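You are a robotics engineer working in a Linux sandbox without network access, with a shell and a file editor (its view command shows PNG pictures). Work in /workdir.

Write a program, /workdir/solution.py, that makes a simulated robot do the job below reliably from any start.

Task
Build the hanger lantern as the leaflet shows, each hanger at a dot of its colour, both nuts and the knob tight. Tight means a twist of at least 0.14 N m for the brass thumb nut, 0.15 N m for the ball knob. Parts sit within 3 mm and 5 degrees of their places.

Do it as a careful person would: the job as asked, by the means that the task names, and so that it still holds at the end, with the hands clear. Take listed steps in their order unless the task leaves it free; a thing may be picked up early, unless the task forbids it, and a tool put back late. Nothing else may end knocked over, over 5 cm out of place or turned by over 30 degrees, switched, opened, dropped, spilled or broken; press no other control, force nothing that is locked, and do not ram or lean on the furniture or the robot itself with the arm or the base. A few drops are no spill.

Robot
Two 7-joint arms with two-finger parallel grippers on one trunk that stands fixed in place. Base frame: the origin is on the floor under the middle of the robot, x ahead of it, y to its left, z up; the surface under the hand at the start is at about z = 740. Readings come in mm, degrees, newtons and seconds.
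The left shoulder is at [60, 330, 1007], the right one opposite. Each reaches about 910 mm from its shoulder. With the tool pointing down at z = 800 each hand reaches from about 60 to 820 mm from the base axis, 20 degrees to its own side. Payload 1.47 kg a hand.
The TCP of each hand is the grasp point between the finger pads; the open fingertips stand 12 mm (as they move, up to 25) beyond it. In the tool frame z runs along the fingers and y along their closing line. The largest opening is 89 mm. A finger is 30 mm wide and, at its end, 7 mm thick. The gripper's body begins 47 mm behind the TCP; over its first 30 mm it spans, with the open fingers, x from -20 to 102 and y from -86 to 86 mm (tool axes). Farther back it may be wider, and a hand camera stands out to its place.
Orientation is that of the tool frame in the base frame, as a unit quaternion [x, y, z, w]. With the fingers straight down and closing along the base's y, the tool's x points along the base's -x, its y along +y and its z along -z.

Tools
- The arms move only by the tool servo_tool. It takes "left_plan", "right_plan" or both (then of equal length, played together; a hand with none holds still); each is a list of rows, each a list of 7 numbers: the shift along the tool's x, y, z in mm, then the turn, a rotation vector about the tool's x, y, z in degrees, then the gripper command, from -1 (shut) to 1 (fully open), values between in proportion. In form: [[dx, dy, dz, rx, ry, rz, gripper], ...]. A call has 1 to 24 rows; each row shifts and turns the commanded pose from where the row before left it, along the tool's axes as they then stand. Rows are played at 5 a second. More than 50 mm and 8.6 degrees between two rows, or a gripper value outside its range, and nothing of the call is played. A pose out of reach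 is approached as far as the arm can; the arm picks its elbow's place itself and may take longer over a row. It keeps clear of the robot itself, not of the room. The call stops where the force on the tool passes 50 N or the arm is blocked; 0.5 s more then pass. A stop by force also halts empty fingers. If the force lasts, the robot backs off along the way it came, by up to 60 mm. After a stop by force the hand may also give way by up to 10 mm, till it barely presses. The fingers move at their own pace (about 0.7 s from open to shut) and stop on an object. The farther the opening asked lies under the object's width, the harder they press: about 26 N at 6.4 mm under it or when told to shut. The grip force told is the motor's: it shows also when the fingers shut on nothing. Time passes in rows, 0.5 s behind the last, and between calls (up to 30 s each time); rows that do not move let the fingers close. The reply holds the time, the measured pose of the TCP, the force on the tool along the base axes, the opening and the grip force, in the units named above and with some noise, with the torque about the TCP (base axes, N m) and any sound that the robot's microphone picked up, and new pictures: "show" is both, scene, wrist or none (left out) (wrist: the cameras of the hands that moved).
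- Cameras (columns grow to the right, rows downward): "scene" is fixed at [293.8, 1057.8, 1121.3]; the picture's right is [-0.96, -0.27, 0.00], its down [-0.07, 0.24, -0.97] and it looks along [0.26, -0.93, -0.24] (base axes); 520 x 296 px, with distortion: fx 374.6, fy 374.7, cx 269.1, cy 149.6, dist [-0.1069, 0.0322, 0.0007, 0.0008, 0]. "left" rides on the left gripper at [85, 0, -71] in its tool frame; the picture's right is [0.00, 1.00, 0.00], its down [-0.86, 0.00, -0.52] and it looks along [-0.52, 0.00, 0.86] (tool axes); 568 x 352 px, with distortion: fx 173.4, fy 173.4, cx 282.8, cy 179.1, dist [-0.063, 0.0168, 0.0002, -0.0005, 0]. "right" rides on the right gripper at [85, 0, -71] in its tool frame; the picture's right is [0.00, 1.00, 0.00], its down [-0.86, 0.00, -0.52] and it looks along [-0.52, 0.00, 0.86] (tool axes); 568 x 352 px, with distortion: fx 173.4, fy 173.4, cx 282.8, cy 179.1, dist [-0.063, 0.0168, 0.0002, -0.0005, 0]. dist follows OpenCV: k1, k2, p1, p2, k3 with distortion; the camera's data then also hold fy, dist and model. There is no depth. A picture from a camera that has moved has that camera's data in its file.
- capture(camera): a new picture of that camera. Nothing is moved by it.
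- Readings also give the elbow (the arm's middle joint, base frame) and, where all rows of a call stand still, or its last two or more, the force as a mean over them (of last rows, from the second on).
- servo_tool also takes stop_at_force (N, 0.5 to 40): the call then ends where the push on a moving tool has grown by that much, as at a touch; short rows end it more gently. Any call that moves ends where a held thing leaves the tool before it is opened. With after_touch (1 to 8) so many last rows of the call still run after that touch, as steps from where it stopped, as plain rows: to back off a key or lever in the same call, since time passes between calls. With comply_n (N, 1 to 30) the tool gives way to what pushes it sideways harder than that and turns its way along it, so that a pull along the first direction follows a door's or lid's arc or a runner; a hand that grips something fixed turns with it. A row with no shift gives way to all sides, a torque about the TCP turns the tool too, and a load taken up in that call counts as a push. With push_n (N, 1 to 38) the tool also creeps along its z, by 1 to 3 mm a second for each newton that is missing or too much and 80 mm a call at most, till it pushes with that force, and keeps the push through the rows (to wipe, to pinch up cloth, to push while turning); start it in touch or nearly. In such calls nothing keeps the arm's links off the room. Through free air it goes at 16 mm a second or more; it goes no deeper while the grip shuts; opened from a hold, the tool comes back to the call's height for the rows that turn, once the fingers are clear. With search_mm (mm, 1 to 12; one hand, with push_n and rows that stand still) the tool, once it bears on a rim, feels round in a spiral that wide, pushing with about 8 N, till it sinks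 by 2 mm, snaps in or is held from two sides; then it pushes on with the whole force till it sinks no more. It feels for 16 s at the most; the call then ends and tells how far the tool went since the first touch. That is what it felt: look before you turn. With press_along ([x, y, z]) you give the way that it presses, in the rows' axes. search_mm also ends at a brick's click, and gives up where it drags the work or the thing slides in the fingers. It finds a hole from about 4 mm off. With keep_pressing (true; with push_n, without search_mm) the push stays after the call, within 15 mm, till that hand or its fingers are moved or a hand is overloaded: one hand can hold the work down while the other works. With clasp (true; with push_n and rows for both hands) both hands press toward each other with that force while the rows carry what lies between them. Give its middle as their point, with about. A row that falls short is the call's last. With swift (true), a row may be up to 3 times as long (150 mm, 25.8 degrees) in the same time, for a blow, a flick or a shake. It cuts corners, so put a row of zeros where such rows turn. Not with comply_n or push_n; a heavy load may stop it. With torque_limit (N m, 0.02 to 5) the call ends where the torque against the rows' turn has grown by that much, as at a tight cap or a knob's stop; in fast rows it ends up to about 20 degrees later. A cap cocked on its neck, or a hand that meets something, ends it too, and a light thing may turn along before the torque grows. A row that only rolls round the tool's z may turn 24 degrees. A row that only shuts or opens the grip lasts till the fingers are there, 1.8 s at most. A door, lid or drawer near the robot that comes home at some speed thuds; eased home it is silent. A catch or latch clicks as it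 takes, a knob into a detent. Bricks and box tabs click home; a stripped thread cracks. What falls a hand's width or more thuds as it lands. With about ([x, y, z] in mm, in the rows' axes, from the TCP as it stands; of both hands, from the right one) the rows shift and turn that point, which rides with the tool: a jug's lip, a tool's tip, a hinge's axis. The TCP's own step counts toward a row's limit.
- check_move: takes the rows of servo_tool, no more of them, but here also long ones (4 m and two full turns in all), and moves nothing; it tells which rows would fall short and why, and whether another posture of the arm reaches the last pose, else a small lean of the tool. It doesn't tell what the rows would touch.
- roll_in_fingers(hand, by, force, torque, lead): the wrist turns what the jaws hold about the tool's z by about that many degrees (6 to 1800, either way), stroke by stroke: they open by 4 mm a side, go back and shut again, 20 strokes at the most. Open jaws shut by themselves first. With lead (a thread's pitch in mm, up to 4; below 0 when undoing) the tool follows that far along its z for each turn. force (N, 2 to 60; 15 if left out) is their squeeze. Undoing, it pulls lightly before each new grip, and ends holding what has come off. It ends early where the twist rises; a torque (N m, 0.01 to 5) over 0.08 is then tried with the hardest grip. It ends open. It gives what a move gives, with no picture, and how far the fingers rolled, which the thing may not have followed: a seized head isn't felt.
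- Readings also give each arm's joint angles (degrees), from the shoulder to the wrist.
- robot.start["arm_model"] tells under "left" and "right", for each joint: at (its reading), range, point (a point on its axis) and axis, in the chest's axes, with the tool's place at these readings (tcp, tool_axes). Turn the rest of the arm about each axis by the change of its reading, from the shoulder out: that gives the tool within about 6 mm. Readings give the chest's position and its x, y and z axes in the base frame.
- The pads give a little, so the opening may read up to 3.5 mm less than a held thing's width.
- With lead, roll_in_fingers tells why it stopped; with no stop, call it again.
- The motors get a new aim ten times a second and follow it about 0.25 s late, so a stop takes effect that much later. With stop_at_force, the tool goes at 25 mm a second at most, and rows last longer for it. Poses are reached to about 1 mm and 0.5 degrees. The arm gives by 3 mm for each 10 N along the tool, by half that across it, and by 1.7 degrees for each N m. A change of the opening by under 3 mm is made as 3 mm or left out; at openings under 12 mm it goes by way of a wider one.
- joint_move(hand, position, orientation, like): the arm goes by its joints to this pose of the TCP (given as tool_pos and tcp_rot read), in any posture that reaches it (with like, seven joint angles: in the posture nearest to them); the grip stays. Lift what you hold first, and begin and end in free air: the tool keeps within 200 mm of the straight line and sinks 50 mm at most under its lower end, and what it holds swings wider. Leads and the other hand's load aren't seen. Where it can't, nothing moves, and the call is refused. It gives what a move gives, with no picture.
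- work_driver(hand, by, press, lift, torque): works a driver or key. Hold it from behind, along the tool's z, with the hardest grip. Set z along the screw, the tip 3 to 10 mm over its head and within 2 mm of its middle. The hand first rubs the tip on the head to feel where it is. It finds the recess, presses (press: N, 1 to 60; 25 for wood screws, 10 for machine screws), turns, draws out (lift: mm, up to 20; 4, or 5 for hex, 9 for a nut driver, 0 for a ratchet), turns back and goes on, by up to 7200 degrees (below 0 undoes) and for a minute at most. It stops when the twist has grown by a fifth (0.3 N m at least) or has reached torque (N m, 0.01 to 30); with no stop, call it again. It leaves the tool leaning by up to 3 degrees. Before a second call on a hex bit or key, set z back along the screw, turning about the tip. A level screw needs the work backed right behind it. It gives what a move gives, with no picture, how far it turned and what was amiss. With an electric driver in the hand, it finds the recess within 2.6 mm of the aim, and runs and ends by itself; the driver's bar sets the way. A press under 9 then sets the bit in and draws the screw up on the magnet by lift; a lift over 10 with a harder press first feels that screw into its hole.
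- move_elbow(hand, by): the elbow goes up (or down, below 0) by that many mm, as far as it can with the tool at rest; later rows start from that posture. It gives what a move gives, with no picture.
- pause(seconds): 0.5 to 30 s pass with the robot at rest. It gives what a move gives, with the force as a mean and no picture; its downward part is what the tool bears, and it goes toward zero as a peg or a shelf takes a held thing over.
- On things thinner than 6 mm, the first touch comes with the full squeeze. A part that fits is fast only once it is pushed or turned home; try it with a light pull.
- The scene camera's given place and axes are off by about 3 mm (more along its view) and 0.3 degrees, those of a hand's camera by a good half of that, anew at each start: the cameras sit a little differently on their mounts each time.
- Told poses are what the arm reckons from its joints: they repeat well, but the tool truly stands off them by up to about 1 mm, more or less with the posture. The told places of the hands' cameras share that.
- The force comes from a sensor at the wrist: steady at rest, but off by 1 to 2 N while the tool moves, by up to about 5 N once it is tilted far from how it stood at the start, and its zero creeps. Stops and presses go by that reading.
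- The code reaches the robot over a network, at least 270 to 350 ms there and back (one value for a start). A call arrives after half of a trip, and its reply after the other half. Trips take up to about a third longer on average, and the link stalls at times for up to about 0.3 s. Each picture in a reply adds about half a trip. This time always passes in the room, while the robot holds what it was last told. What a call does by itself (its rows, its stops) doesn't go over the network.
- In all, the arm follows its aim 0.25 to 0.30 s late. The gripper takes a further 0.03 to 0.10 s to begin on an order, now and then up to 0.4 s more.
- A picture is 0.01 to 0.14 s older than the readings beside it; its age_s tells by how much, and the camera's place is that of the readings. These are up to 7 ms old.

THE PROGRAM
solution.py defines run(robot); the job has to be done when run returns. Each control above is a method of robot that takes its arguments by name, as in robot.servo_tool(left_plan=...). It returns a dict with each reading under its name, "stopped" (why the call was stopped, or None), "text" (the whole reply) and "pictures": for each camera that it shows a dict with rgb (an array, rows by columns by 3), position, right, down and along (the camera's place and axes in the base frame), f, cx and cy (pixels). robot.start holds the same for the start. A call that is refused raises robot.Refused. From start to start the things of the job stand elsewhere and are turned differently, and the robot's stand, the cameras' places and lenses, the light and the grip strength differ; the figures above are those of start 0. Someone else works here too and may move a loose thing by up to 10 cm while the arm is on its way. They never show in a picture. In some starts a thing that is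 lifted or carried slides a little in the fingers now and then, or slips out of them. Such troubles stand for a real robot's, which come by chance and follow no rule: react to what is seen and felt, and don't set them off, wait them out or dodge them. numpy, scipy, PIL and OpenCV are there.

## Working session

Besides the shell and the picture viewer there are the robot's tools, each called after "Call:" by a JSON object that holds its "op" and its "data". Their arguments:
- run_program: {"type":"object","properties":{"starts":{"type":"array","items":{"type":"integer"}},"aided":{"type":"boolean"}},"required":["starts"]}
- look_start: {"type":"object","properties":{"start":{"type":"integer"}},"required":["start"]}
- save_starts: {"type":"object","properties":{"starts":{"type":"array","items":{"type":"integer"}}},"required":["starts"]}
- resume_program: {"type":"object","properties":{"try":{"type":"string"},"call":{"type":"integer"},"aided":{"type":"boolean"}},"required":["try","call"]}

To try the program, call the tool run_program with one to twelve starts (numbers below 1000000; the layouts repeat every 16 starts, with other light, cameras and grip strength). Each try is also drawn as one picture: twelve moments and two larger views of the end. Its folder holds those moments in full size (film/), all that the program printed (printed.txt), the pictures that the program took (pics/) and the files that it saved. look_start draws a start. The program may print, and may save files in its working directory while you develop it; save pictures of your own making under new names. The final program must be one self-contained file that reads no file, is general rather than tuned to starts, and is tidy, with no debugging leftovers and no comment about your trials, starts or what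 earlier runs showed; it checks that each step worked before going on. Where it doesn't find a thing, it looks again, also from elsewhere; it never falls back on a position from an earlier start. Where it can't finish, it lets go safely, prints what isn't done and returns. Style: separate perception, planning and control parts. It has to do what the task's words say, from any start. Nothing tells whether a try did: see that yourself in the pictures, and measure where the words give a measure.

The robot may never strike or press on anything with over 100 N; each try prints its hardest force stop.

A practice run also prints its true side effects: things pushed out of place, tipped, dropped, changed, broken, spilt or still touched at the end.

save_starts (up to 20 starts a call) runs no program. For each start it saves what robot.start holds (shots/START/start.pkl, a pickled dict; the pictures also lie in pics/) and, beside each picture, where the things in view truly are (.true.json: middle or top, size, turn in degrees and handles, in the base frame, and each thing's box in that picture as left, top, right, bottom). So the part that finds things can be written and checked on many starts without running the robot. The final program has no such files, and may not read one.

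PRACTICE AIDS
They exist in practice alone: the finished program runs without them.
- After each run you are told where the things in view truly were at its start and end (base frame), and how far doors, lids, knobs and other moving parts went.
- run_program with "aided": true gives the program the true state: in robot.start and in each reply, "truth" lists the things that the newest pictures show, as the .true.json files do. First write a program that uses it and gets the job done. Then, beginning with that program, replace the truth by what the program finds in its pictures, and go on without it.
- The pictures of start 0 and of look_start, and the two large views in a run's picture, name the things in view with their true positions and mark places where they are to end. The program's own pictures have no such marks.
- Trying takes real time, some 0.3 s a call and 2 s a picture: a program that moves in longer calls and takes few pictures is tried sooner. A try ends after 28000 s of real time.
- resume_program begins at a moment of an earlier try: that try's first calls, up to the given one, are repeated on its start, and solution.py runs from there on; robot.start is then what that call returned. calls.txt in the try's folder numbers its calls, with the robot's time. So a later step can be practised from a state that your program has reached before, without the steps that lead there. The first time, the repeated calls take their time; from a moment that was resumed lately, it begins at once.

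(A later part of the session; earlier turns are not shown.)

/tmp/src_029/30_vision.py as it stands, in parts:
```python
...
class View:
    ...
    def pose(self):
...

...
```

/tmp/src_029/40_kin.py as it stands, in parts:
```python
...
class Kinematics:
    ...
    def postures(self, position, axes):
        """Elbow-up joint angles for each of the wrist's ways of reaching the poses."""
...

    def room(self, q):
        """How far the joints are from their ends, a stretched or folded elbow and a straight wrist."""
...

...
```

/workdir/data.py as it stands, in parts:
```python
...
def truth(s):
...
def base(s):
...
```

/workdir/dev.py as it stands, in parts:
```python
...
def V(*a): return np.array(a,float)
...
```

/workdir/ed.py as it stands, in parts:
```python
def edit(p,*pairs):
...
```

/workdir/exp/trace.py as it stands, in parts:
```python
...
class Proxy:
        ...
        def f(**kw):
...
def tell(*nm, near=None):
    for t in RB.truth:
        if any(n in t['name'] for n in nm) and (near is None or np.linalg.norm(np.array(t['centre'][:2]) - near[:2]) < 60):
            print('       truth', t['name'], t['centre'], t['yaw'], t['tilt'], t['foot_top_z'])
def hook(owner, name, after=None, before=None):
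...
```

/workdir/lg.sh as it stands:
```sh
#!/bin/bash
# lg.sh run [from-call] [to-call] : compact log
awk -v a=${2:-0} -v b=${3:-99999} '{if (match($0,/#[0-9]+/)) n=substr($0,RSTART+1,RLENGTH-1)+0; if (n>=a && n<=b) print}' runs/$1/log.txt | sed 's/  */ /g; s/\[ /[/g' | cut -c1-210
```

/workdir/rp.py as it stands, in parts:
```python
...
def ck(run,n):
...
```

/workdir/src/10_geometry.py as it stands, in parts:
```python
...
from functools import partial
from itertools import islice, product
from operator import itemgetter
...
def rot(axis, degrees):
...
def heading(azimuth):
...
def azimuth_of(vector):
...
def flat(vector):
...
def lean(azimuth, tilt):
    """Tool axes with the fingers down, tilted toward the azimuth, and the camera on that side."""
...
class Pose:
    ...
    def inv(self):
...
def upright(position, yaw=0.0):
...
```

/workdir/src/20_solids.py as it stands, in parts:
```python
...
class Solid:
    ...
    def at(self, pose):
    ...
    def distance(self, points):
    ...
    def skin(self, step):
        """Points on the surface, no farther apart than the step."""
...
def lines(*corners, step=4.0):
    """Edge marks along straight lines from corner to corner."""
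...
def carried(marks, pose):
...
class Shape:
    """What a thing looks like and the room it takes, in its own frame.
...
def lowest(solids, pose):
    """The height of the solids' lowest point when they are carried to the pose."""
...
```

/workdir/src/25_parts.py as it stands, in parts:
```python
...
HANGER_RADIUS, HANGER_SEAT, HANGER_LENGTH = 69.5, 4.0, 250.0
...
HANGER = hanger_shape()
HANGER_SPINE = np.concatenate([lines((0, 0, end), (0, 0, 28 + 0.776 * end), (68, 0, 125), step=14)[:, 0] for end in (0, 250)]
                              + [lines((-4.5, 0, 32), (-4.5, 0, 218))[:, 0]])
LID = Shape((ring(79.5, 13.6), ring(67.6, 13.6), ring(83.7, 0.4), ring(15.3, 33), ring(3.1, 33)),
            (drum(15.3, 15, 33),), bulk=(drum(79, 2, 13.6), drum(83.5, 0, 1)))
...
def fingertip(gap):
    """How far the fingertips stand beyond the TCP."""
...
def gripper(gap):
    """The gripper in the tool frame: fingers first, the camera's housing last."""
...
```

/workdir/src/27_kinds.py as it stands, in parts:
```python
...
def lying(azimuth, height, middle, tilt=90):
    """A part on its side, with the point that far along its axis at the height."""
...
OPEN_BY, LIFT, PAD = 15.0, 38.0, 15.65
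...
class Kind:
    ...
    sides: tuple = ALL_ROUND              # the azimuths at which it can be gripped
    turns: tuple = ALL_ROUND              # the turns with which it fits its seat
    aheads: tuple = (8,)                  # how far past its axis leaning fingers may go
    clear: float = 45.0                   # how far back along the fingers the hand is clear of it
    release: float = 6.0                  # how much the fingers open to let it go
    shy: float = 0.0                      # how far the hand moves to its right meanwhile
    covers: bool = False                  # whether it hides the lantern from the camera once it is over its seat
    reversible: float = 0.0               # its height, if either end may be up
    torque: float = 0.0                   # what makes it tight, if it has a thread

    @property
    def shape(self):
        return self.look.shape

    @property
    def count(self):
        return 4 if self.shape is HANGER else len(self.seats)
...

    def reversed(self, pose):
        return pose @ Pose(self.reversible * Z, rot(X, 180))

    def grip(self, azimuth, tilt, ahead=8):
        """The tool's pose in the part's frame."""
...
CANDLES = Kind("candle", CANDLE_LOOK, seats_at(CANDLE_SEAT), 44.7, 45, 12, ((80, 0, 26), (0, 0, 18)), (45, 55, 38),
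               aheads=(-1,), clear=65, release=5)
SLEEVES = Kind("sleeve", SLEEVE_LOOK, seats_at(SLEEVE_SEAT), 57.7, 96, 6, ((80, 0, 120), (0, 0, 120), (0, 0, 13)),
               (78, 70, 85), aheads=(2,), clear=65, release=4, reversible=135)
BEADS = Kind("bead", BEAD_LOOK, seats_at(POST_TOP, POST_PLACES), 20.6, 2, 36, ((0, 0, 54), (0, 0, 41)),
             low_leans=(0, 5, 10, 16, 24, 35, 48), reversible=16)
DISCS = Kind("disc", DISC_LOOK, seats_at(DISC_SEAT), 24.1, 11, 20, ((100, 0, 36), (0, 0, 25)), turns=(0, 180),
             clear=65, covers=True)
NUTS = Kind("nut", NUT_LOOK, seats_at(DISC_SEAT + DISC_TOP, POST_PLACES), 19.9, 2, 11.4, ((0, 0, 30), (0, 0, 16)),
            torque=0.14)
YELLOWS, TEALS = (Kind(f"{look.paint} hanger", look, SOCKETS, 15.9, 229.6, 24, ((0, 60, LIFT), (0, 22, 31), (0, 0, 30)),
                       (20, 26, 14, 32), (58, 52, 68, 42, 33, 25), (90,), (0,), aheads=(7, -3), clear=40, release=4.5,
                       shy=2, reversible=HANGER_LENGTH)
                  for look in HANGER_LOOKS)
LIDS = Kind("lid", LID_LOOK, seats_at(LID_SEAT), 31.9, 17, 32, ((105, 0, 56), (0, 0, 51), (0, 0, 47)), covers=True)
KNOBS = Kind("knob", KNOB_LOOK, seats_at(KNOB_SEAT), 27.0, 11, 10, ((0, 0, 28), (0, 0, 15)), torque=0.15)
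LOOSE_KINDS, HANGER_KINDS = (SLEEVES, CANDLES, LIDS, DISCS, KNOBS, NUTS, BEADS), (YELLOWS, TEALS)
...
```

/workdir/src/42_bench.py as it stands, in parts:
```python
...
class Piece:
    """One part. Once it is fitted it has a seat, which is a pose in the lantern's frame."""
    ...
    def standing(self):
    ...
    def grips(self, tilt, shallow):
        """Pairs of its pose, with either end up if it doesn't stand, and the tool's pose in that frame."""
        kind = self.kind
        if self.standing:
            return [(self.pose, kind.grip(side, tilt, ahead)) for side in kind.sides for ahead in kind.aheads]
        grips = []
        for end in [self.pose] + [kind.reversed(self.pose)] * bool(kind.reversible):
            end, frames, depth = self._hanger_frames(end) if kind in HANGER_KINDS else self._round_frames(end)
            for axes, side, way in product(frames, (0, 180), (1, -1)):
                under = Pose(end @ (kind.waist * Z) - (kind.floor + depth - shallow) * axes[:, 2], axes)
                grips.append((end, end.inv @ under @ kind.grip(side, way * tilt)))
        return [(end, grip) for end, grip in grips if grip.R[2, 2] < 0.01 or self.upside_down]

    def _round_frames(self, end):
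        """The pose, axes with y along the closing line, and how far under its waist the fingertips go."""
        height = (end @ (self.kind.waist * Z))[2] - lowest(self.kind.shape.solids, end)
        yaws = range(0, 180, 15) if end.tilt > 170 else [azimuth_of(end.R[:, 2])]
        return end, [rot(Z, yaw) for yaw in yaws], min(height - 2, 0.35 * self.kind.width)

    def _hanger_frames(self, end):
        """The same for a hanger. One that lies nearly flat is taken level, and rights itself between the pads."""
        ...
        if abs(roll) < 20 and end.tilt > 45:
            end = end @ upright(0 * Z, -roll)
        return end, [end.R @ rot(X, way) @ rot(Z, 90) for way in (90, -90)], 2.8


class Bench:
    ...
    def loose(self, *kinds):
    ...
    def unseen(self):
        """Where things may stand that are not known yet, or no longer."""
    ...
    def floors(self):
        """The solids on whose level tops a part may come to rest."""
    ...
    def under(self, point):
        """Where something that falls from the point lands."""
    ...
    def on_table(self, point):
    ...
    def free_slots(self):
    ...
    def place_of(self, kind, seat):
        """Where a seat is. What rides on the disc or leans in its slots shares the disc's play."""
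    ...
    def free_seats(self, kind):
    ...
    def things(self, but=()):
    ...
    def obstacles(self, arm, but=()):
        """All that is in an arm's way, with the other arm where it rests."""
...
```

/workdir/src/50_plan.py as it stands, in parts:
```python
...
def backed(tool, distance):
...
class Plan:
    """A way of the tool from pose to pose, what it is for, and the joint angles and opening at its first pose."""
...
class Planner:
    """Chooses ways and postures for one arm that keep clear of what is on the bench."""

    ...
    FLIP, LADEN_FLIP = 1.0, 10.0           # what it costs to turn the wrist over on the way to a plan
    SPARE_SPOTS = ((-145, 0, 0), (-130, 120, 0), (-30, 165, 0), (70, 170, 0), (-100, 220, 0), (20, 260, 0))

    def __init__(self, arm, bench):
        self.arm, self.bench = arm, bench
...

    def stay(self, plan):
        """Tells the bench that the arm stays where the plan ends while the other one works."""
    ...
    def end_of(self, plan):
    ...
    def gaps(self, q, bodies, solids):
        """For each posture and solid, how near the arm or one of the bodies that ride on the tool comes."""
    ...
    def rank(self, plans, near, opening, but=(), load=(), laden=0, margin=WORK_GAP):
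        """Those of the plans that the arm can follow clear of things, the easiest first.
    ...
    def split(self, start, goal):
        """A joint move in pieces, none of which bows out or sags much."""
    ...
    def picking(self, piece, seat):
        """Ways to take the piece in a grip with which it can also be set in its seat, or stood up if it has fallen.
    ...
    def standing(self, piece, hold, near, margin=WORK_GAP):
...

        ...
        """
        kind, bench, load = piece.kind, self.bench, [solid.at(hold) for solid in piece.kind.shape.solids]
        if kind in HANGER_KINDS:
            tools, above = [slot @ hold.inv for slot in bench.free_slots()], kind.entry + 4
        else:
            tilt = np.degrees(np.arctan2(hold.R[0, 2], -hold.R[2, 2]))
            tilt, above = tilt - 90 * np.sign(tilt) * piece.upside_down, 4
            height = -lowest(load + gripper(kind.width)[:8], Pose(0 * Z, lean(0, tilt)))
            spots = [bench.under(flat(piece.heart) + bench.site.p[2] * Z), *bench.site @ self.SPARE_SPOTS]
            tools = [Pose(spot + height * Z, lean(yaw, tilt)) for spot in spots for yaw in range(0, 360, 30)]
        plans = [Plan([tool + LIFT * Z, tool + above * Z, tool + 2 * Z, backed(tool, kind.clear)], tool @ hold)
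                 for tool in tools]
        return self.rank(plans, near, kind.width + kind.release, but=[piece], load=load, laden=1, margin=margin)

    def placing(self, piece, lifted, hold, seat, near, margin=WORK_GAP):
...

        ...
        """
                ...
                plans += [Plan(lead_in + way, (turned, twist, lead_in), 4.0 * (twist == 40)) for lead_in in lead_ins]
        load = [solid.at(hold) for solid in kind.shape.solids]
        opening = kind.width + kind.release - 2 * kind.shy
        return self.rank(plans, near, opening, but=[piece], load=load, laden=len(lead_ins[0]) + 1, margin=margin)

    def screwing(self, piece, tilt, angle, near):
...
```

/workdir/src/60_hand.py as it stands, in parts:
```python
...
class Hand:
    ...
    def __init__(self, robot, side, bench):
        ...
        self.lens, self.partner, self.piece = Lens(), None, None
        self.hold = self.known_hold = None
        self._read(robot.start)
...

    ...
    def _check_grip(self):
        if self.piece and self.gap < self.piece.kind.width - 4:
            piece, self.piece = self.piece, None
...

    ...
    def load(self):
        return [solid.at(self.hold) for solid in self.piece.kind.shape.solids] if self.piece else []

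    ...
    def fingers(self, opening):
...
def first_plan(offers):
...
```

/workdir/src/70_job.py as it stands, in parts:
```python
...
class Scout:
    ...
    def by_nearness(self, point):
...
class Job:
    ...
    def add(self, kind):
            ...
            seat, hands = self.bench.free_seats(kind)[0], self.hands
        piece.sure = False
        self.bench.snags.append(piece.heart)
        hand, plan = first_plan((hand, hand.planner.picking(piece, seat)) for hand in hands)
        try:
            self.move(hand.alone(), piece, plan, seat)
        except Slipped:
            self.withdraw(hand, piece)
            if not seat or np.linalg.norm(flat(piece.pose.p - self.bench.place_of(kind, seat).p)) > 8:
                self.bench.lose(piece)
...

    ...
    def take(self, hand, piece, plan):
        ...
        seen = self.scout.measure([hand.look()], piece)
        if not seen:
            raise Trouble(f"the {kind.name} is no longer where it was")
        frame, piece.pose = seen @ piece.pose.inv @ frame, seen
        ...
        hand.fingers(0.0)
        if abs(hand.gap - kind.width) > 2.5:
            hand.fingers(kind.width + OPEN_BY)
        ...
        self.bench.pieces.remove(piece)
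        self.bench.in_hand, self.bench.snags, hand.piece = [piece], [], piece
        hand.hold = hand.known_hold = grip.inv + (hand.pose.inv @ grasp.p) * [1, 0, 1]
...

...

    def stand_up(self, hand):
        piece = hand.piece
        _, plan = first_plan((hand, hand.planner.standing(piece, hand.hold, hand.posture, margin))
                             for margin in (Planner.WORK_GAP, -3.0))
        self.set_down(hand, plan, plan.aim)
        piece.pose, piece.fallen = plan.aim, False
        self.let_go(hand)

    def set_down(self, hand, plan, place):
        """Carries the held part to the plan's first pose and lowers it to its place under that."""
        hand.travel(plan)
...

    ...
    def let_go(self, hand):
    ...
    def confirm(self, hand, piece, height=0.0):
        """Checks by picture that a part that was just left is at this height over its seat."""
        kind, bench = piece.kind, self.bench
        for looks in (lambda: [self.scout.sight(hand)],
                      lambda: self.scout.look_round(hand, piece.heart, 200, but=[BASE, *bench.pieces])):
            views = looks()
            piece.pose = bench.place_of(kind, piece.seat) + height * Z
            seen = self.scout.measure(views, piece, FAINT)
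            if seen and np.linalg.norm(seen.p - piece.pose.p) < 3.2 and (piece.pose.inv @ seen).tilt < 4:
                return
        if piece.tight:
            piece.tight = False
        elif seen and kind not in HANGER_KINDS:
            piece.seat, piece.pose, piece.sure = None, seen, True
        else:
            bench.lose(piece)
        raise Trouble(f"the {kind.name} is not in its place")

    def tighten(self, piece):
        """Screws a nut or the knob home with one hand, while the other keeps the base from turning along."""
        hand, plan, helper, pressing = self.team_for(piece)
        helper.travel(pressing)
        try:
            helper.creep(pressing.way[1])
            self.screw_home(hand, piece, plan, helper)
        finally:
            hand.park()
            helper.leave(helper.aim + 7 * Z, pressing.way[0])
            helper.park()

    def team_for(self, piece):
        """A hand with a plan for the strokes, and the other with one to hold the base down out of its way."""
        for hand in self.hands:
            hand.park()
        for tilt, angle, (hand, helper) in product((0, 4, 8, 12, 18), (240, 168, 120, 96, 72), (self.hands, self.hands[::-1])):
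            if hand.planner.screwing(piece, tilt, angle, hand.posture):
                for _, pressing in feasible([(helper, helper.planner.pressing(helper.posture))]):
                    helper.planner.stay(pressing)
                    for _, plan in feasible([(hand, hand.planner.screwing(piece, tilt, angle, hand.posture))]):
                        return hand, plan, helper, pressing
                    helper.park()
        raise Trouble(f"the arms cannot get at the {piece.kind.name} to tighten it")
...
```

```bash
cd /workdir; cat > t40.py <<'E'
from rp import *
def fallen_cases():
    seen=[]
    for run in ('028_start34','028_start37','028_start39','028_start42'):
        for n in sorted(int(f.split('_')[-1][:-4]) for f in glob.glob(f'runs/{run}/ck_*.pkl')):
            j=ck(run,n)
            for p in j.bench.loose(*HANGER_KINDS):
                if p.fallen and all(np.linalg.norm(p.heart-h)>10 for h in seen): seen.append(p.heart);yield run,n,j,p
if __name__=='__main__':
  for run,n,j,p in fallen_cases():
    b=j.bench;s=b.site.inv@p.pose;t=time.time();pl=j.right.planner.picking(p,None)
    print(run,n,p.kind.name,'site',b.site.p[:2].round(),'foot',s.p.round(),'top',(s@(250*Z)).round(),'neck',(s@[80,0,125]).round(),'unseen',len(b.unseen()),'plans',[round(x.cost) for x in pl[:3]],f'{time.time()-t:.1f}s')
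E
python t40.py; ./lg.sh 028_start42 | grep -A12 -m1 stand_up | cut -c1-170
```

```text
028_start34 51 yellow hanger site [617.  55.] foot [ 355. -216.   -4.] top [144. -82.   7.] neck [ 206. -216.   -5.] unseen 0 plans [] 0.5s
028_start34 74 teal hanger site [617.  55.] foot [ 239. -530.  -15.] top [ 133. -364.  139.] neck [ 208. -388.   13.] unseen 0 plans [] 0.8s
028_start37 51 yellow hanger site [567.  55.] foot [ 342. -242.   -4.] top [ 128. -370.   14.] neck [ 193. -238.   -4.] unseen 0 plans [] 0.7s
028_start37 74 teal hanger site [567.  55.] foot [ 231. -579.   -7.] top [  -2. -489.   -6.] neck [ 144. -460.   -7.] unseen 0 plans [] 0.8s
028_start39 102 yellow hanger site [567. 105.] foot [  97. -513.   -7.] top [  97. -313.  142.] neck [  98. -365.    3.] unseen 0 plans [] 0.9s
028_start42 64 yellow hanger site [567. -44.] foot [ 367. -226.   -3.] top [ 156. -225.  131.] neck [ 219. -226.   -4.] unseen 1 plans [] 0.7s
028_start42 144 yellow hanger site [567. -44.] foot [ 379. -228.   -4.] top [ 168. -229.  131.] neck [ 230. -229.   -4.] unseen 1 plans [] 0.7s
 - #58 107s stand_up
 - #58 107s put_back
 #58 107s play0 r p[722. -248. 917.4] e[-0.4 0.2 0.4] F[0.4 0.2 -0.3] Tz-0.06 gap16.0
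 #59 114s play1 r p[723.6 -249.6 917. ] e[-0.2 0.5 -0.3] F[0.4 0.6 -0.3] Tz-0.10 gap16.0
 #60 114s look right off [-0.1 0.4 -0.5]
 hold [74.2 1.1 239.4] d [-0.7 1.1 -1.2] rot [-0.3 -0. 0.1] sup 0.54 world [935.1 -270.2 783.7] y-179.6 t57.8
 #61 116s play2 r p[724.4 -250.7 909.3] e[-0.3 -0.4 0.4] F[-0.1 0. -0.3] Tz0.00 gap16.0
 #62 121s TOUCH23 r p[724.9 -250.2 879.5] e[0.3 0.1 0. ] F[0.2 0.4 0.2] Tz-0.06 gap16.0
 HEIGHT 1.5
 #63 122s play3 r p[725.7 -250.3 881. ] e[-0. 0. -0.1] F[0.3 0.2 0.2] Tz-0.04 gap20.1
 #64 124s play5 r p[694.4 -235.3 901.1] e[-0. 0.1 0. ] F[0.3 0.3 0.4] Tz-0.06 gap20.1
Trying again, as no arm reaches there clear of other things.
 - #64 124s inspect yellow hanger [934. -270.1 744.5] y-178.4 t57.5 True
```

```bash
cd /workdir && cat > /tmp/e.py <<'E'
import sys; sys.path.insert(0,'/workdir')
from ed import edit
edit('src/70_job.py',
 ("""        piece.sure = False
        self.bench.snags.append(piece.heart)
        hand, plan = first_plan((hand, hand.planner.picking(piece, seat)) for hand in hands)
""","""        self.bench.snags.append(piece.heart)
        try:
            hand, plan = first_plan((hand, hand.planner.picking(piece, seat)) for hand in hands)
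        except Trouble:
            piece.sure = False
            raise
"""),
 ("        if not seen:\n","        piece.sure = False\n        if not seen:\n"),
 ("abs(hand.gap - kind.width) > 2.5","abs(hand.gap - kind.reading(grip)) > 2.5"))
edit('src/60_hand.py',("self.gap < self.piece.kind.width - 4","self.gap < self.piece.kind.reading(self.hold.inv) - 4"))
edit('src/27_kinds.py',
 ("""    torque: float = 0.0 ""","""    thickness: float = 0.0                # what the fingers read across its faces, if it is flat
    torque: float = 0.0 """),
 ("""    def reversed(self, pose):""","""    def reading(self, grip):
        return self.thickness if self.thickness and abs(grip.R[1, 1]) > 0.7 else self.width

    def reversed(self, pose):"""),
 ("(58, 52, 68, 42, 33, 25)","(58, 45, 70, 33, 22, 11, 0)"),
 ("shy=2, reversible=HANGER_LENGTH)","shy=2, reversible=HANGER_LENGTH, thickness=10.2)"))
edit('src/42_bench.py',
 ("""                grips.append((end, end.inv @ under @ kind.grip(side, way * tilt)))
""","""                grip = end.inv @ under @ kind.grip(side, way * tilt)
                if kind in HANGER_KINDS:
                    corners = grip @ [(x, 0, fingertip(kind.width)) for x in (-PAD, PAD)]
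                    grip += max(kind.floor - 1.5 - corners[:, 2].min(), 0) * Z
                grips.append((end, grip))
"""),
 ("""        return end, [end.R @ rot(X, way) @ rot(Z, 90) for way in (90, -90)], 2.8""",
  """        across_edges = [end.R @ rot(X, way) @ rot(Z, 90) for way in (90, -90)]
        across_faces = [end.R @ rot(Y, way) for way in (90, -90)]
        return end, [axes for axes in across_edges + across_faces if axes[2, 2] > -0.3], 2.8"""))
E
python /tmp/e.py; cat > t41.py <<'E'
from t40 import *
def desc(t): return f'az{azimuth_of(np.cross(Z, t.R[:, 1])):.0f} l{np.degrees(np.arccos(-t.R[2, 2])):.0f}'
def why(j,p):
    P=j.right.planner;k=p.kind;out=[]
    for tilt in k.low_leans:
        pl=[Plan([backed(f@g,k.clear),f@g,f@g+LIFT*Z],(f,g)) for f,g in p.grips(tilt,0)]
        r=P.rank(pl,P.home.q,k.width+OPEN_BY,but=[p]);st=[P.standing(p,x.aim[1].inv,x.q) for x in r[:4]]
        out.append(f'{tilt}:{len(r)}/'+','.join(f'{s[0].cost:.0f}' if s else '-' for s in st))
    return ' '.join(out)
if __name__=='__main__':
  for run,n,j,p in fallen_cases():
    p.sure=True;b=j.bench;t=time.time();pl=j.right.planner.picking(p,None)
    print(run,n,'unseen',len(b.unseen()),len(b.free_slots()),[(round(x.cost),desc(x.way[1]),p.kind.reading(x.aim[1])) for x in pl[:2]],f'{time.time()-t:.1f}s',why(j,p))
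E
python t41.py
```

```text
028_start34 51 unseen 0 1 [] 0.9s 58:0/ 45:0/ 70:0/ 33:0/ 22:0/ 11:0/ 0:0/
028_start34 74 unseen 0 2 [(10, 'az96 l32', 10.2), (13, 'az-84 l32', 10.2)] 0.1s 58:2/5,7 45:2/-,9 70:4/4,10,6,6 33:2/-,13 22:2/-,- 11:2/-,- 0:4/-,-,-,-
028_start37 51 unseen 0 1 [] 1.5s 58:0/ 45:0/ 70:0/ 33:0/ 22:0/ 11:0/ 0:2/-,-
028_start37 74 unseen 0 2 [(52, 'az159 l22', 15.9)] 1.3s 58:0/ 45:0/ 70:0/ 33:0/ 22:0/ 11:0/ 0:0/
028_start39 102 unseen 0 1 [(10, 'az90 l21', 10.2), (13, 'az-90 l21', 10.2)] 0.1s 58:2/6,9 45:2/9,- 70:2/6,8 33:2/13,- 22:2/-,- 11:2/-,- 0:4/-,-,-,-
028_start42 64 unseen 0 1 [(13, 'az0 l25', 10.2), (18, 'az-180 l25', 10.2)] 0.1s 58:2/10,7 45:1/- 70:3/6,12,6 33:1/- 22:0/ 11:0/ 0:0/
028_start42 144 unseen 0 1 [(13, 'az1 l25', 10.2)] 0.1s 58:1/11 45:1/- 70:1/6 33:1/- 22:0/ 11:0/ 0:0/
```

```bash
cd /workdir && cat > t42.py <<'E'
from t41 import *
for run,n,j,p in fallen_cases():
    if (run[-2:],n) not in (('34',51),('37',51),('37',74)): continue
    p.sure=True;b=j.bench;P=j.right.planner;sol=b.obstacles(P.arm,[p]);print(run,n,(b.site.inv@p.pose).R.round(2).tolist())
    for tilt in (45,22,0):
      for fr,g in p.grips(tilt,0):
        t=fr@g
        if t.R[2,2]>-.3: continue
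        q,ok=P.arm.postures(t.p,t.R);ok&=P.arm.room(q)>3
        if not ok.any(): print('  ',tilt,desc(t),(b.site.inv@t.p).round(),'no reach');continue
        gs=P.gaps(q[ok],gripper(31),sol);i=gs.min(1).argmax()
        print('  ',tilt,desc(t),(b.site.inv@t.p).round(),p.kind.reading(g),'gap',gs[i].min().round(1),(b.site.inv@sol[gs[i].argmin()].pose.p).round())
E
python t42.py | uniq
```

```text
028_start34 51 [[-0.54, -0.01, -0.84], [-0.84, -0.1, 0.54], [-0.08, 1.0, 0.05]]
   45 az-33 l42 [139. -79.  34.] 15.9 gap -25.9 [ -0. -47. 223.]
   45 az147 l42 [139. -79.  34.] 15.9 gap -25.8 [ -0. -47. 223.]
   45 az-33 l48 [ 361. -220.   21.] no reach
   45 az147 l48 [ 361. -220.   21.] no reach
   22 az-33 l19 [143. -81.  34.] 15.9 gap -21.2 [ -0. -47. 223.]
   22 az147 l19 [143. -81.  34.] 15.9 gap -21.1 [ -0. -47. 223.]
   22 az-33 l25 [ 357. -217.   22.] no reach
   22 az147 l25 [ 357. -217.   22.] no reach
   0 az-33 l3 [150. -86.  29.] no reach
   0 az147 l3 [150. -86.  29.] no reach
   0 az-33 l3 [ 350. -213.   18.] no reach
   0 az147 l3 [ 350. -213.   18.] no reach
028_start37 51 [[-0.52, -0.01, -0.86], [0.85, -0.13, -0.51], [-0.11, -0.99, 0.07]]
   45 az-149 l41 [ 123. -373.   40.] 15.9 gap -12.5 [  21. -389.  179.]
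   45 az31 l41 [ 123. -373.   40.] 15.9 gap -12.4 [  21. -389.  179.]
   45 az-149 l49 [ 349. -237.   21.] no reach
   45 az31 l49 [ 349. -237.   21.] no reach
   22 az-149 l18 [ 128. -370.   40.] 15.9 gap -3.6 [  53. -390.  128.]
   22 az31 l18 [ 128. -370.   40.] 15.9 gap -3.6 [  53. -390.  128.]
   22 az-149 l26 [ 345. -240.   22.] no reach
   22 az31 l26 [ 345. -240.   22.] no reach
   0 az-149 l4 [ 134. -366.   35.] 15.9 gap -2.9 [  67. -389.  127.]
   0 az31 l4 [ 134. -366.   35.] 15.9 gap 9.7 [-15.  -5.  -4.]
   0 az-149 l4 [ 338. -244.   18.] no reach
   0 az31 l4 [ 338. -244.   18.] no reach
028_start37 74 [[0.36, -0.01, -0.93], [0.93, 0.0, 0.36], [-0.0, -1.0, 0.01]]
   45 az159 l45 [  -8. -487.   20.] 15.9 gap -16.8 [-155. -390.  129.]
   45 az-21 l45 [  -8. -487.   20.] 15.9 gap -16.7 [-155. -390.  129.]
   45 az159 l45 [ 238. -582.   19.] no reach
   45 az-21 l45 [ 238. -582.   19.] no reach
   22 az159 l22 [  -4. -488.   21.] 15.9 gap 1.0 [238. 100. -40.]
   22 az-21 l22 [  -4. -488.   21.] 15.9 gap 1.0 [238. 100. -40.]
   22 az159 l22 [ 233. -580.   19.] no reach
   22 az-21 l22 [ 233. -580.   19.] no reach
   0 az159 l0 [   4. -491.   16.] 15.9 gap 0.8 [238. 100. -40.]
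   0 az-21 l0 [   4. -491.   16.] 15.9 gap 0.8 [238. 100. -40.]
   0 az159 l0 [ 226. -577.   15.] no reach
   0 az-21 l0 [ 226. -577.   15.] no reach
```

```bash
cd /workdir && cat t36.py data.py | cut -c1-220
```

```text
from rp import *
j=ck('027_start17',450);b=j.bench;s0=b.site
for xy in ((567,4),(517,4),(617,54),(667,104),(567,54),(667,-46),(567,104),(567,-46),(672,-50),(672,108)):
    d=V(*xy,s0.p[2])-b.site.p
    b.site=b.site+d;b.slots=[s+d for s in b.slots]
    for p in b.pieces: p.pose=p.pose+d
    out=[]
    for yaw,ang in ((0,-45),(0,45),(45,90),(135,90),(-135,90),(-45,-45),(-90,-90),(180,-90),(90,-90)):
        b.set_lantern(upright(b.site.p,yaw),b.play)
        r=next(((h.side[0],tilt,round(pl[0].cost)) for tilt in (0,1.5,3,4.5) for h in j.hands[::-1] for pl in [h.planner.turning(ang,tilt,h.planner.home.q)] if pl),None)
        out.append(r and '%s%s/%s'%r)
    print(xy,*out)
import glob,json
STARTS=(1,2,4,5,6,7,8,10,11,13,14,15)
def truth(s):
    T={}
    for f in glob.glob(f'/workdir/shots/{s}/pics/*.true.json'):
        for t in json.load(open(f))['things']: T[(t['name'],tuple(t['centre']))]=t
    return list(T.values())
def lefts(s): return sorted(glob.glob(f'/workdir/runs/012_start{s}/pics/*_left.png'))
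def rights(s): return sorted(glob.glob(f'/workdir/runs/012_start{s}/pics/*_right.png'))
def base(s):
    h=[t['centre'] for t in truth(s) if 'hanger' in t['name']]
    return min(c[0] for c in h)+114,max(c[1] for c in h)+224
```

```bash
cd /workdir && ls shots && cat > syn.py <<'E'
"synthetic benches: job,loose=synth(layout); fill(job,kind) fits all of a kind"
from rp import *
NAMES={'candle':CANDLES,'sleeve':SLEEVES,'bead':BEADS,'disc':DISCS,'nut':NUTS,'lid':LIDS,'knob':KNOBS}
KNOB_AT={}
def synth(s):
    j=ck('029_start39',27);b=j.bench;bx,by=base(s);b.site=b.lantern=upright([bx,by,749.3]);b.play=upright(0*Z);b.pieces=[];b.slots=[];seen=set()
    for x in (-151.5,-11.5):
        for k in range(4):
            p=upright(b.site@[x,-224-55*k,4]);b.slots.append(p);b.pieces.append(Piece(HANGER_KINDS[k%2],p,sure=True))
    for t in truth(s):
        for n,kind in NAMES.items():
            if n in t['name'] and all(p.kind is not kind or np.linalg.norm(p.pose.p[:2]-t['centre'][:2])>15 for p in b.pieces):
                p=upright([*t['centre'][:2],t['foot_top_z'][0]],0)
                if kind is BEADS and t['tilt']>45: p=lying(t['yaw'],10.5,8)+V(*t['centre'][:2],740.3)
                if kind is DISCS: p=upright([*t['centre'][:2],757.3],t['yaw']+90)
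                b.pieces.append(Piece(kind,p,sure=True))
    if not b.loose(KNOBS):
        n=[p.pose.p for p in b.loose(NUTS)];b.pieces.append(Piece(KNOBS,upright(b.site@[32,200,0]),sure=True))
    for h in j.hands: h.planner.stay(h.planner.home);h.q=h.planner.home.q;h.pose=h.aim=h.planner.home.way[0]
    return j
def put(j,piece,seat=None):
    b=j.bench;piece.seat=seat or b.free_seats(piece.kind)[0];piece.pose=b.place_of(piece.kind,piece.seat);piece.tight=bool(piece.kind.torque)
def fill(j,*kinds):
    for k in kinds:
        for p in j.bench.loose(k): put(j,p)
def nearest(j,kind): return min(j.bench.loose(kind),key=lambda p:np.linalg.norm(p.pose.p-j.bench.site.p))
def at_hangers(s,done):
    j=synth(s);fill(j,CANDLES,SLEEVES,BEADS,DISCS,NUTS)
    for i in range(done): put(j,nearest(j,HANGER_KINDS[i//4]))
    return j
def desc(t): return f'az{azimuth_of(np.cross(Z, t.R[:, 1])):.0f} l{np.degrees(np.arccos(-t.R[2, 2])):.0f}'
E
cat > t43.py <<'E'
from syn import *
res={}
for s,done in ((1,1),(6,5),(13,3),(7,6)):
    j=at_hangers(s,done);b=j.bench;p=nearest(j,HANGER_KINDS[done//4]);p.fallen=p.stray=True;P=j.right.planner
    for x,y in ((-140,130),(-130,200),(-60,200),(-30,260),(-150,30),(40,200)):
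      for yaw in range(0,180,30):
        row=''
        for face in (90,-90):
            R=rot(Z,yaw)@rot(Y,90)@rot(Z,face);p.pose=Pose(b.site@[x,y,4.8]-R@[25,0,125],R)
            pts=np.concatenate([q.skin(8) for q in p.solids]);free=min(q.distance(pts).min() for q in b.things([p]))
            if free<5: row+='  x';continue
            pl=P.picking(p,None);row+=f'{pl[0].cost:3.0f}' if pl else '  -'
        res.setdefault((x,y,yaw),[]).append(row)
for k,v in res.items():
    if sum(r.count('x')+r.count('-') for r in v)<7: print(k,' |'.join(v))
E
time python t43.py
```

```text
0
1
10
11
12
13
14
15
2
29
3
32
33
34
35
36
37
38
39
4
40
41
42
43
44
45
46
47
48
49
5
50
51
52
53
54
55
56
57
58
59
6
60
61
62
63
68
7
71
72
75
77
78
8
84
87
9
(-140, 130, 0)   x 14 |  x 14 |  x 15 |  x 14
(-140, 130, 30)  17 20 | 19 16 | 17 17 | 16 16
(-140, 130, 60)  30 25 | 24 20 | 24 22 | 25 22
(-140, 130, 90)   x 25 |  x 25 |  x 31 |  x  -
(-130, 200, 0)  14 14 | 15 15 | 14 15 | 14 15
(-130, 200, 30)  19  x | 19  x | 17  x | 16  x
(-130, 200, 150)  20  x | 16  x |  -  x |  -  x
(-60, 200, 30)  22  x | 25  x | 22  x | 21  x
(-150, 30, 90)  24  x | 21  x |  -  x | 22  x
(40, 200, 0)  21 21 | 21 21 | 20  - | 20 20
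(40, 200, 150)   x 23 |  x 26 |  x  - |  x  -
real	0m47.361s
user	0m47.071s
sys	0m0.275s
```

```bash
cd /workdir && cat > /tmp/e.py <<'E'
import sys; sys.path.insert(0,'/workdir')
from ed import edit
edit('src/27_kinds.py',
 ("""    thickness: float = 0.0                # what the fingers read across its faces, if it is flat
""","""    slimmest: float = 0.0                 # the least that the fingers read on it, if that differs from grip to grip
"""),
 (("    def reading(self","    def reversed("),""),
 ("thickness=10.2","slimmest=7.0"))
edit('src/25_parts.py',
 ("LID = Shape(","""HANGER_LIMBS = np.concatenate([lines((-4.5, 0, 45), (-4.5, 0, 205), step=30)] + [
    lines((3.8, 0, 125 + 96 * way), (59, 0, 125 + 5 * way), step=25) for way in (-1, 1)])
LID = Shape("""))
edit('src/60_hand.py',
 ("self.gap < self.piece.kind.reading(self.hold.inv) - 4","self.gap < self.gripped - 4"),
 ("self.hold = self.known_hold = None","self.hold = self.known_hold = self.gripped = None"))
edit('src/70_job.py',
 ("""        if abs(hand.gap - kind.reading(grip)) > 2.5:
            hand.fingers(kind.width + OPEN_BY)
""","""        if not (piece.fallen and kind.slimmest or kind.width) - 2.5 < hand.gap < kind.width + 2.5:
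            hand.fingers(plan.opening)
"""),
 ("self.bench.snags, hand.piece = [piece], [], piece","self.bench.snags = [piece], []\n        hand.piece, hand.gripped = piece, hand.gap"),
 (("    def stand_up(","    def set_down("),'''    def stand_up(self, hand):
        """Stands the held part up or, where that can't be, lays it where it can be taken in a better grip."""
        piece, planner = hand.piece, hand.planner
        _, plan = first_plan((hand, ways(piece, hand.hold, hand.posture, margin))
                             for ways in (planner.standing, planner.shifting) for margin in (Planner.WORK_GAP, -3.0))
        self.set_down(hand, plan, plan.aim)
        piece.pose, piece.fallen = plan.aim, plan.aim.tilt > 45
        self.let_go(hand)

'''),
 ("hand, plan = first_plan((hand, hand.planner.picking(piece, seat)) for hand in hands)",
  "hand, plan = first_plan(chain(((hand, hand.planner.picking(piece, seat)) for hand in hands),\n                                          ((hand, hand.planner.fetching(piece)) for hand in hands)))"))
edit('src/10_geometry.py',("import islice","import chain, islice"))
edit('src/42_bench.py',
 ("""    def _round_frames(""",'''    def rough_grips(self, tilt):
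        """The tool's poses across the limbs of a fallen hanger, from above and leaning along them."""
        limbs = [(point, way) for point, way in carried(HANGER_LIMBS, self.pose) if abs(way[2]) < 0.7]
        leans = [(point, lean(azimuth_of(way) + side, sense * tilt))
                 for (point, way), side, sense in product(limbs, (0, 180), (1, -1) if tilt else (1,))]
        return [Pose(point - 2.6 * Z + (PAD * np.sign(axes[2, 0]) * axes[:, 0]) - fingertip(8) * axes[:, 2], axes)
                for point, axes in leans]

    def _round_frames('''))
edit('src/50_plan.py',
 ("""(70, 170, 0), (-100, 220, 0), (20, 260, 0))
""","""(70, 170, 0), (-100, 220, 0), (20, 260, 0))
    SPARE_BEDS = ((-125, 200, 0), (-135, 130, 15), (-140, 130, 35), (-140, 120, 60), (-150, 40, 90), (40, 200, 0))
"""),
 ("""        kind, bench, load = piece.kind, self.bench, [solid.at(hold) for solid in piece.kind.shape.solids]
        if kind in HANGER_KINDS:
            tools, above = [slot @ hold.inv for slot in bench.free_slots()], kind.entry + 4
        else:
            tilt = np.degrees(np.arctan2(hold.R[0, 2], -hold.R[2, 2]))
            tilt, above = tilt - 90 * np.sign(tilt) * piece.upside_down, 4
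            height = -lowest(load + gripper(kind.width)[:8], Pose(0 * Z, lean(0, tilt)))
            spots = [bench.under(flat(piece.heart) + bench.site.p[2] * Z), *bench.site @ self.SPARE_SPOTS]
            tools = [Pose(spot + height * Z, lean(yaw, tilt)) for spot in spots for yaw in range(0, 360, 30)]
        plans = [Plan([tool + LIFT * Z, tool + above * Z, tool + 2 * Z, backed(tool, kind.clear)], tool @ hold)
                 for tool in tools]
        return self.rank(plans, near, kind.width + kind.release, but=[piece], load=load, laden=1, margin=margin)
""",'''        kind, bench = piece.kind, self.bench
        if kind in HANGER_KINDS:
            by_end = (hold.inv @ (fingertip(kind.width) * Z))[2] > kind.floor - 10
            tools = [slot @ hold.inv for slot in bench.free_slots() if by_end]
            return self.setting(piece, hold, tools, kind.entry + 4, near, margin)
        tilt = np.degrees(np.arctan2(hold.R[0, 2], -hold.R[2, 2]))
        tilt -= 90 * np.sign(tilt) * piece.upside_down
        height = -lowest(kind.load(hold) + gripper(kind.width)[:8], Pose(0 * Z, lean(0, tilt)))
        spots = [bench.under(flat(piece.heart) + bench.site.p[2] * Z), *bench.site @ self.SPARE_SPOTS]
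        tools = [Pose(spot + height * Z, lean(yaw, tilt)) for spot in spots for yaw in range(0, 360, 30)]
        return self.setting(piece, hold, tools, 4, near, margin)

    def fetching(self, piece):
        """Ways to take a fallen hanger by a limb, only to shift it. Their aim is as for picking."""
        found = []
        for tilt in (0, 20, 35, 48, 60) if piece.fallen and piece.kind in HANGER_KINDS else ():
            plans = [Plan([backed(tool, piece.kind.clear), tool, tool + LIFT * Z], (piece.pose, piece.pose.inv @ tool))
                     for tool in piece.rough_grips(tilt)]
            for pick in self.rank(plans, self.home.q, piece.kind.slimmest + OPEN_BY, margin=0.5)[:8]:
                onward = self.shifting(piece, pick.aim[1].inv, pick.q)
                found += [replace(pick, cost=pick.cost + bed.cost + 0.1 * tilt) for bed in onward[:1]]
        return sorted(found, key=lambda plan: plan.cost)

    def shifting(self, piece, hold, near, margin=WORK_GAP):
        """Ways to lay a held hanger, tilted as it was found, on a free part of the board. Their aim is its pose there."""
        tools, site = [], self.bench.site
        for (x, y, yaw), end in product(self.SPARE_BEDS if piece.kind in HANGER_KINDS else (), (0, 180)):
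            axes = rot(Z, site.yaw + yaw + end - azimuth_of(piece.pose.R[:, 2])) @ piece.pose.R
            bed = Pose(site @ [x, y, 0] - axes @ HANGER_SPINE.mean(0), axes)
            tools.append(bed @ hold.inv + (site.p[2] - lowest(HANGER.solids, bed)) * Z)
        return self.setting(piece, hold, tools, 12, near, margin)

    def setting(self, piece, hold, tools, clear_above, near, margin):
        """Ways to bring the held piece down to one of these poses of the tool, clear of things till so far above it."""
        kind = piece.kind
        plans = [Plan([tool + LIFT * Z, tool + clear_above * Z, tool + 2 * Z, backed(tool, kind.clear)], tool @ hold)
                 for tool in tools]
        return self.rank(plans, near, kind.width + kind.release, but=[piece], load=kind.load(hold), laden=1, margin=margin)
'''),
 ("""        load = [solid.at(hold) for solid in kind.shape.solids]
        opening = kind.width + kind.release - 2 * kind.shy
        return self.rank(plans, near, opening, but=[piece], load=load, laden=len(lead_ins[0]) + 1, margin=margin)
""","""        opening = kind.width + kind.release - 2 * kind.shy
        return self.rank(plans, near, opening, [piece], kind.load(hold), laden=len(lead_ins[0]) + 1, margin=margin)
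"""))
edit('src/27_kinds.py',("    def reversed(","""    def load(self, hold):
        return [solid.at(hold) for solid in self.shape.solids]

    def reversed("""))
edit('src/60_hand.py',("return [solid.at(self.hold) for solid in self.piece.kind.shape.solids] if self.piece else []","return self.piece.kind.load(self.hold) if self.piece else []"))
E
python /tmp/e.py; cat > t44.py <<'E'
from syn import *
from t40 import fallen_cases
def solve(j,p,depth=0):
    b=j.bench;hs=j.scout.by_nearness(p.heart)
    for h in j.hands: h.q=h.planner.home.q;h.pose=h.aim=h.planner.home.way[0];h.piece=None;h.planner.stay(h.planner.home)
    try: h,pl=first_plan(chain(((h,h.planner.picking(p,None)) for h in hs),((h,h.planner.fetching(p)) for h in hs)))
    except Trouble: return 'NOPICK'
    fr,g=pl.aim;P=h.planner;h.q=P.end_of(pl);h.pose=h.aim=pl.way[-1];h.piece=p;h.hold=g.inv;h.gap=12;b.pieces.remove(p);b.in_hand=[p]
    s=f'{h.side[0]} {desc(pl.way[1])} c{pl.cost:.0f} '
    try: _,p2=first_plan((h,w(p,h.hold,h.posture,m)) for w in (P.standing,P.shifting) for m in (1.2,-3))
    except Trouble: return s+'NOWAY'
    finally: b.pieces.append(p);b.in_hand=[]
    if p2.aim.tilt<45: return s+f'rack {desc(p2.way[1])} OK'
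    p.pose=p2.aim;return s+f'shift {(b.site.inv@p.heart)[:2].round()} '+(solve(j,p,1) if not depth else 'AGAIN')
if __name__=='__main__':
  if len(sys.argv)<2:
    for run,n,j,p in fallen_cases():
        p.sure=True;t=time.time();print(run,n,solve(j,p),f'{time.time()-t:.0f}s')
  else:
    rng=np.random.default_rng(int(sys.argv[1]));k=0
    while k<int(sys.argv[2]):
        s=rng.choice(STARTS);done=rng.integers(8);j=at_hangers(s,done);b=j.bench;p=nearest(j,HANGER_KINDS[done//4]);p.fallen=p.stray=True
        from_=b.site.inv@p.pose.p+[rng.uniform(0,70),rng.uniform(0,60),0];az=rng.normal(0,50);c=from_+rng.uniform(130,260)*heading(az)
        R=rot(Z,az+rng.normal(0,25))@rot(Y,90*rng.choice([-1,1]))@rot(Z,90*rng.choice([-1,1]));c=b.under(b.site@[c[0],c[1],0]);p.pose=Pose(c+4.8*Z-R@[25,0,125],R)
        pts=np.concatenate([q.skin(8) for q in p.solids])
        if min(q.distance(pts).min() for q in b.things([p])+b.floors())<-.5 or not b.on_table(c): continue
        k+=1;t=time.time();print(s,done,(b.site.inv@c)[:2].round(),round(azimuth_of(R[:,2])),solve(j,p),f'{time.time()-t:.0f}s',flush=True)
E
python t44.py; python t44.py 1 14 > /tmp/a.txt & python t44.py 2 14 > /tmp/b.txt; wait; cat /tmp/a.txt /tmp/b.txt
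```

```text
028_start34 51 NOPICK 3s
028_start34 74 r az96 l32 c10 rack az-0 l31 OK 2s
028_start37 51 r az62 l0 c20 NOWAY 9s
028_start37 74 r az159 l22 c52 rack az89 l68 OK 9s
028_start39 102 r az90 l21 c10 rack az-0 l31 OK 2s
028_start42 64 r az0 l25 c13 rack az180 l31 OK 0s
028_start42 144 r az1 l25 c13 rack az180 l31 OK 0s
7 4 [ 127. -425.] 126 r az-85 l0 c13 NOWAY 16s
14 6 [ 144. -434.] 159 r az-52 l0 c11 NOWAY 34s
2 0 [ 130. -321.] 129 NOPICK 5s
11 4 [ 115. -139.] 12 r az12 l58 c32 rack az90 l32 OK 4s
8 4 [ 149. -369.] -70 r az-70 l22 c25 rack az90 l68 OK 1s
5 0 [ 111. -315.] 111 r az-69 l20 c17 shift [-135.  130.] l az15 l58 c37 shift [-140.  130.] AGAIN 13s
7 6 [ 220. -324.] -86 r az-86 l11 c30 rack az-90 l79 OK 1s
2 0 [ 150. -230.] 153 r az-27 l58 c27 NOWAY 6s
1 7 [ 134. -305.] 30 r az30 l0 c24 rack az90 l90 OK 2s
13 4 [ 100. -390.] -73 r az-73 l0 c36 NOWAY 6s
6 7 [ 112. -385.] -36 r az-67 l0 c14 shift [-125.  200.] l az180 l33 c30 rack az-90 l57 OK 11s
7 3 [  61. -196.] -121 r az28 l0 c12 NOWAY 14s
11 2 [ 112. -399.] -79 r az-79 l0 c41 NOWAY 5s
2 1 [  72. -142.] 5 r az5 l0 c12 NOWAY 13s
1 6 [ 155. -199.] -98 r az82 l58 c18 rack az90 l32 OK 2s
2 0 [ 103. -325.] -114 r az97 l35 c26 NOWAY 9s
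13 4 [ 138. -373.] -41 NOPICK 4s
2 7 [  86. -418.] -49 r az-49 l0 c12 shift [-140.  130.] l az-145 l58 c14 rack az-90 l32 OK 19s
4 0 [ 278. -146.] 43 NOPICK 2s
8 2 [ 129. -439.] -103 r az77 l11 c32 NOWAY 5s
1 5 [ 145. -249.] -158 r az22 l0 c11 shift [-140.  120.] l az-120 l58 c11 rack az-90 l32 OK 15s
13 4 [ 153. -194.] -17 NOPICK 5s
10 1 [  69. -230.] 127 r az-53 l0 c11 NOWAY 11s
15 2 [ 153. -139.] -124 r az56 l0 c12 shift [-125.  200.] r az180 l58 c14 rack az-90 l32 OK 14s
13 4 [ 265. -397.] 120 NOPICK 3s
8 0 [ 145. -150.] -158 r az-9 l20 c11 shift [-140.  120.] l az-120 l58 c20 rack az90 l32 OK 15s
11 7 [-171. -588.] 70 r az70 l20 c17 NOWAY 9s
6 0 [142. -93.] 51 r az19 l20 c17 shift [-125.  200.] r az-180 l58 c15 rack az-90 l32 OK 12s
```

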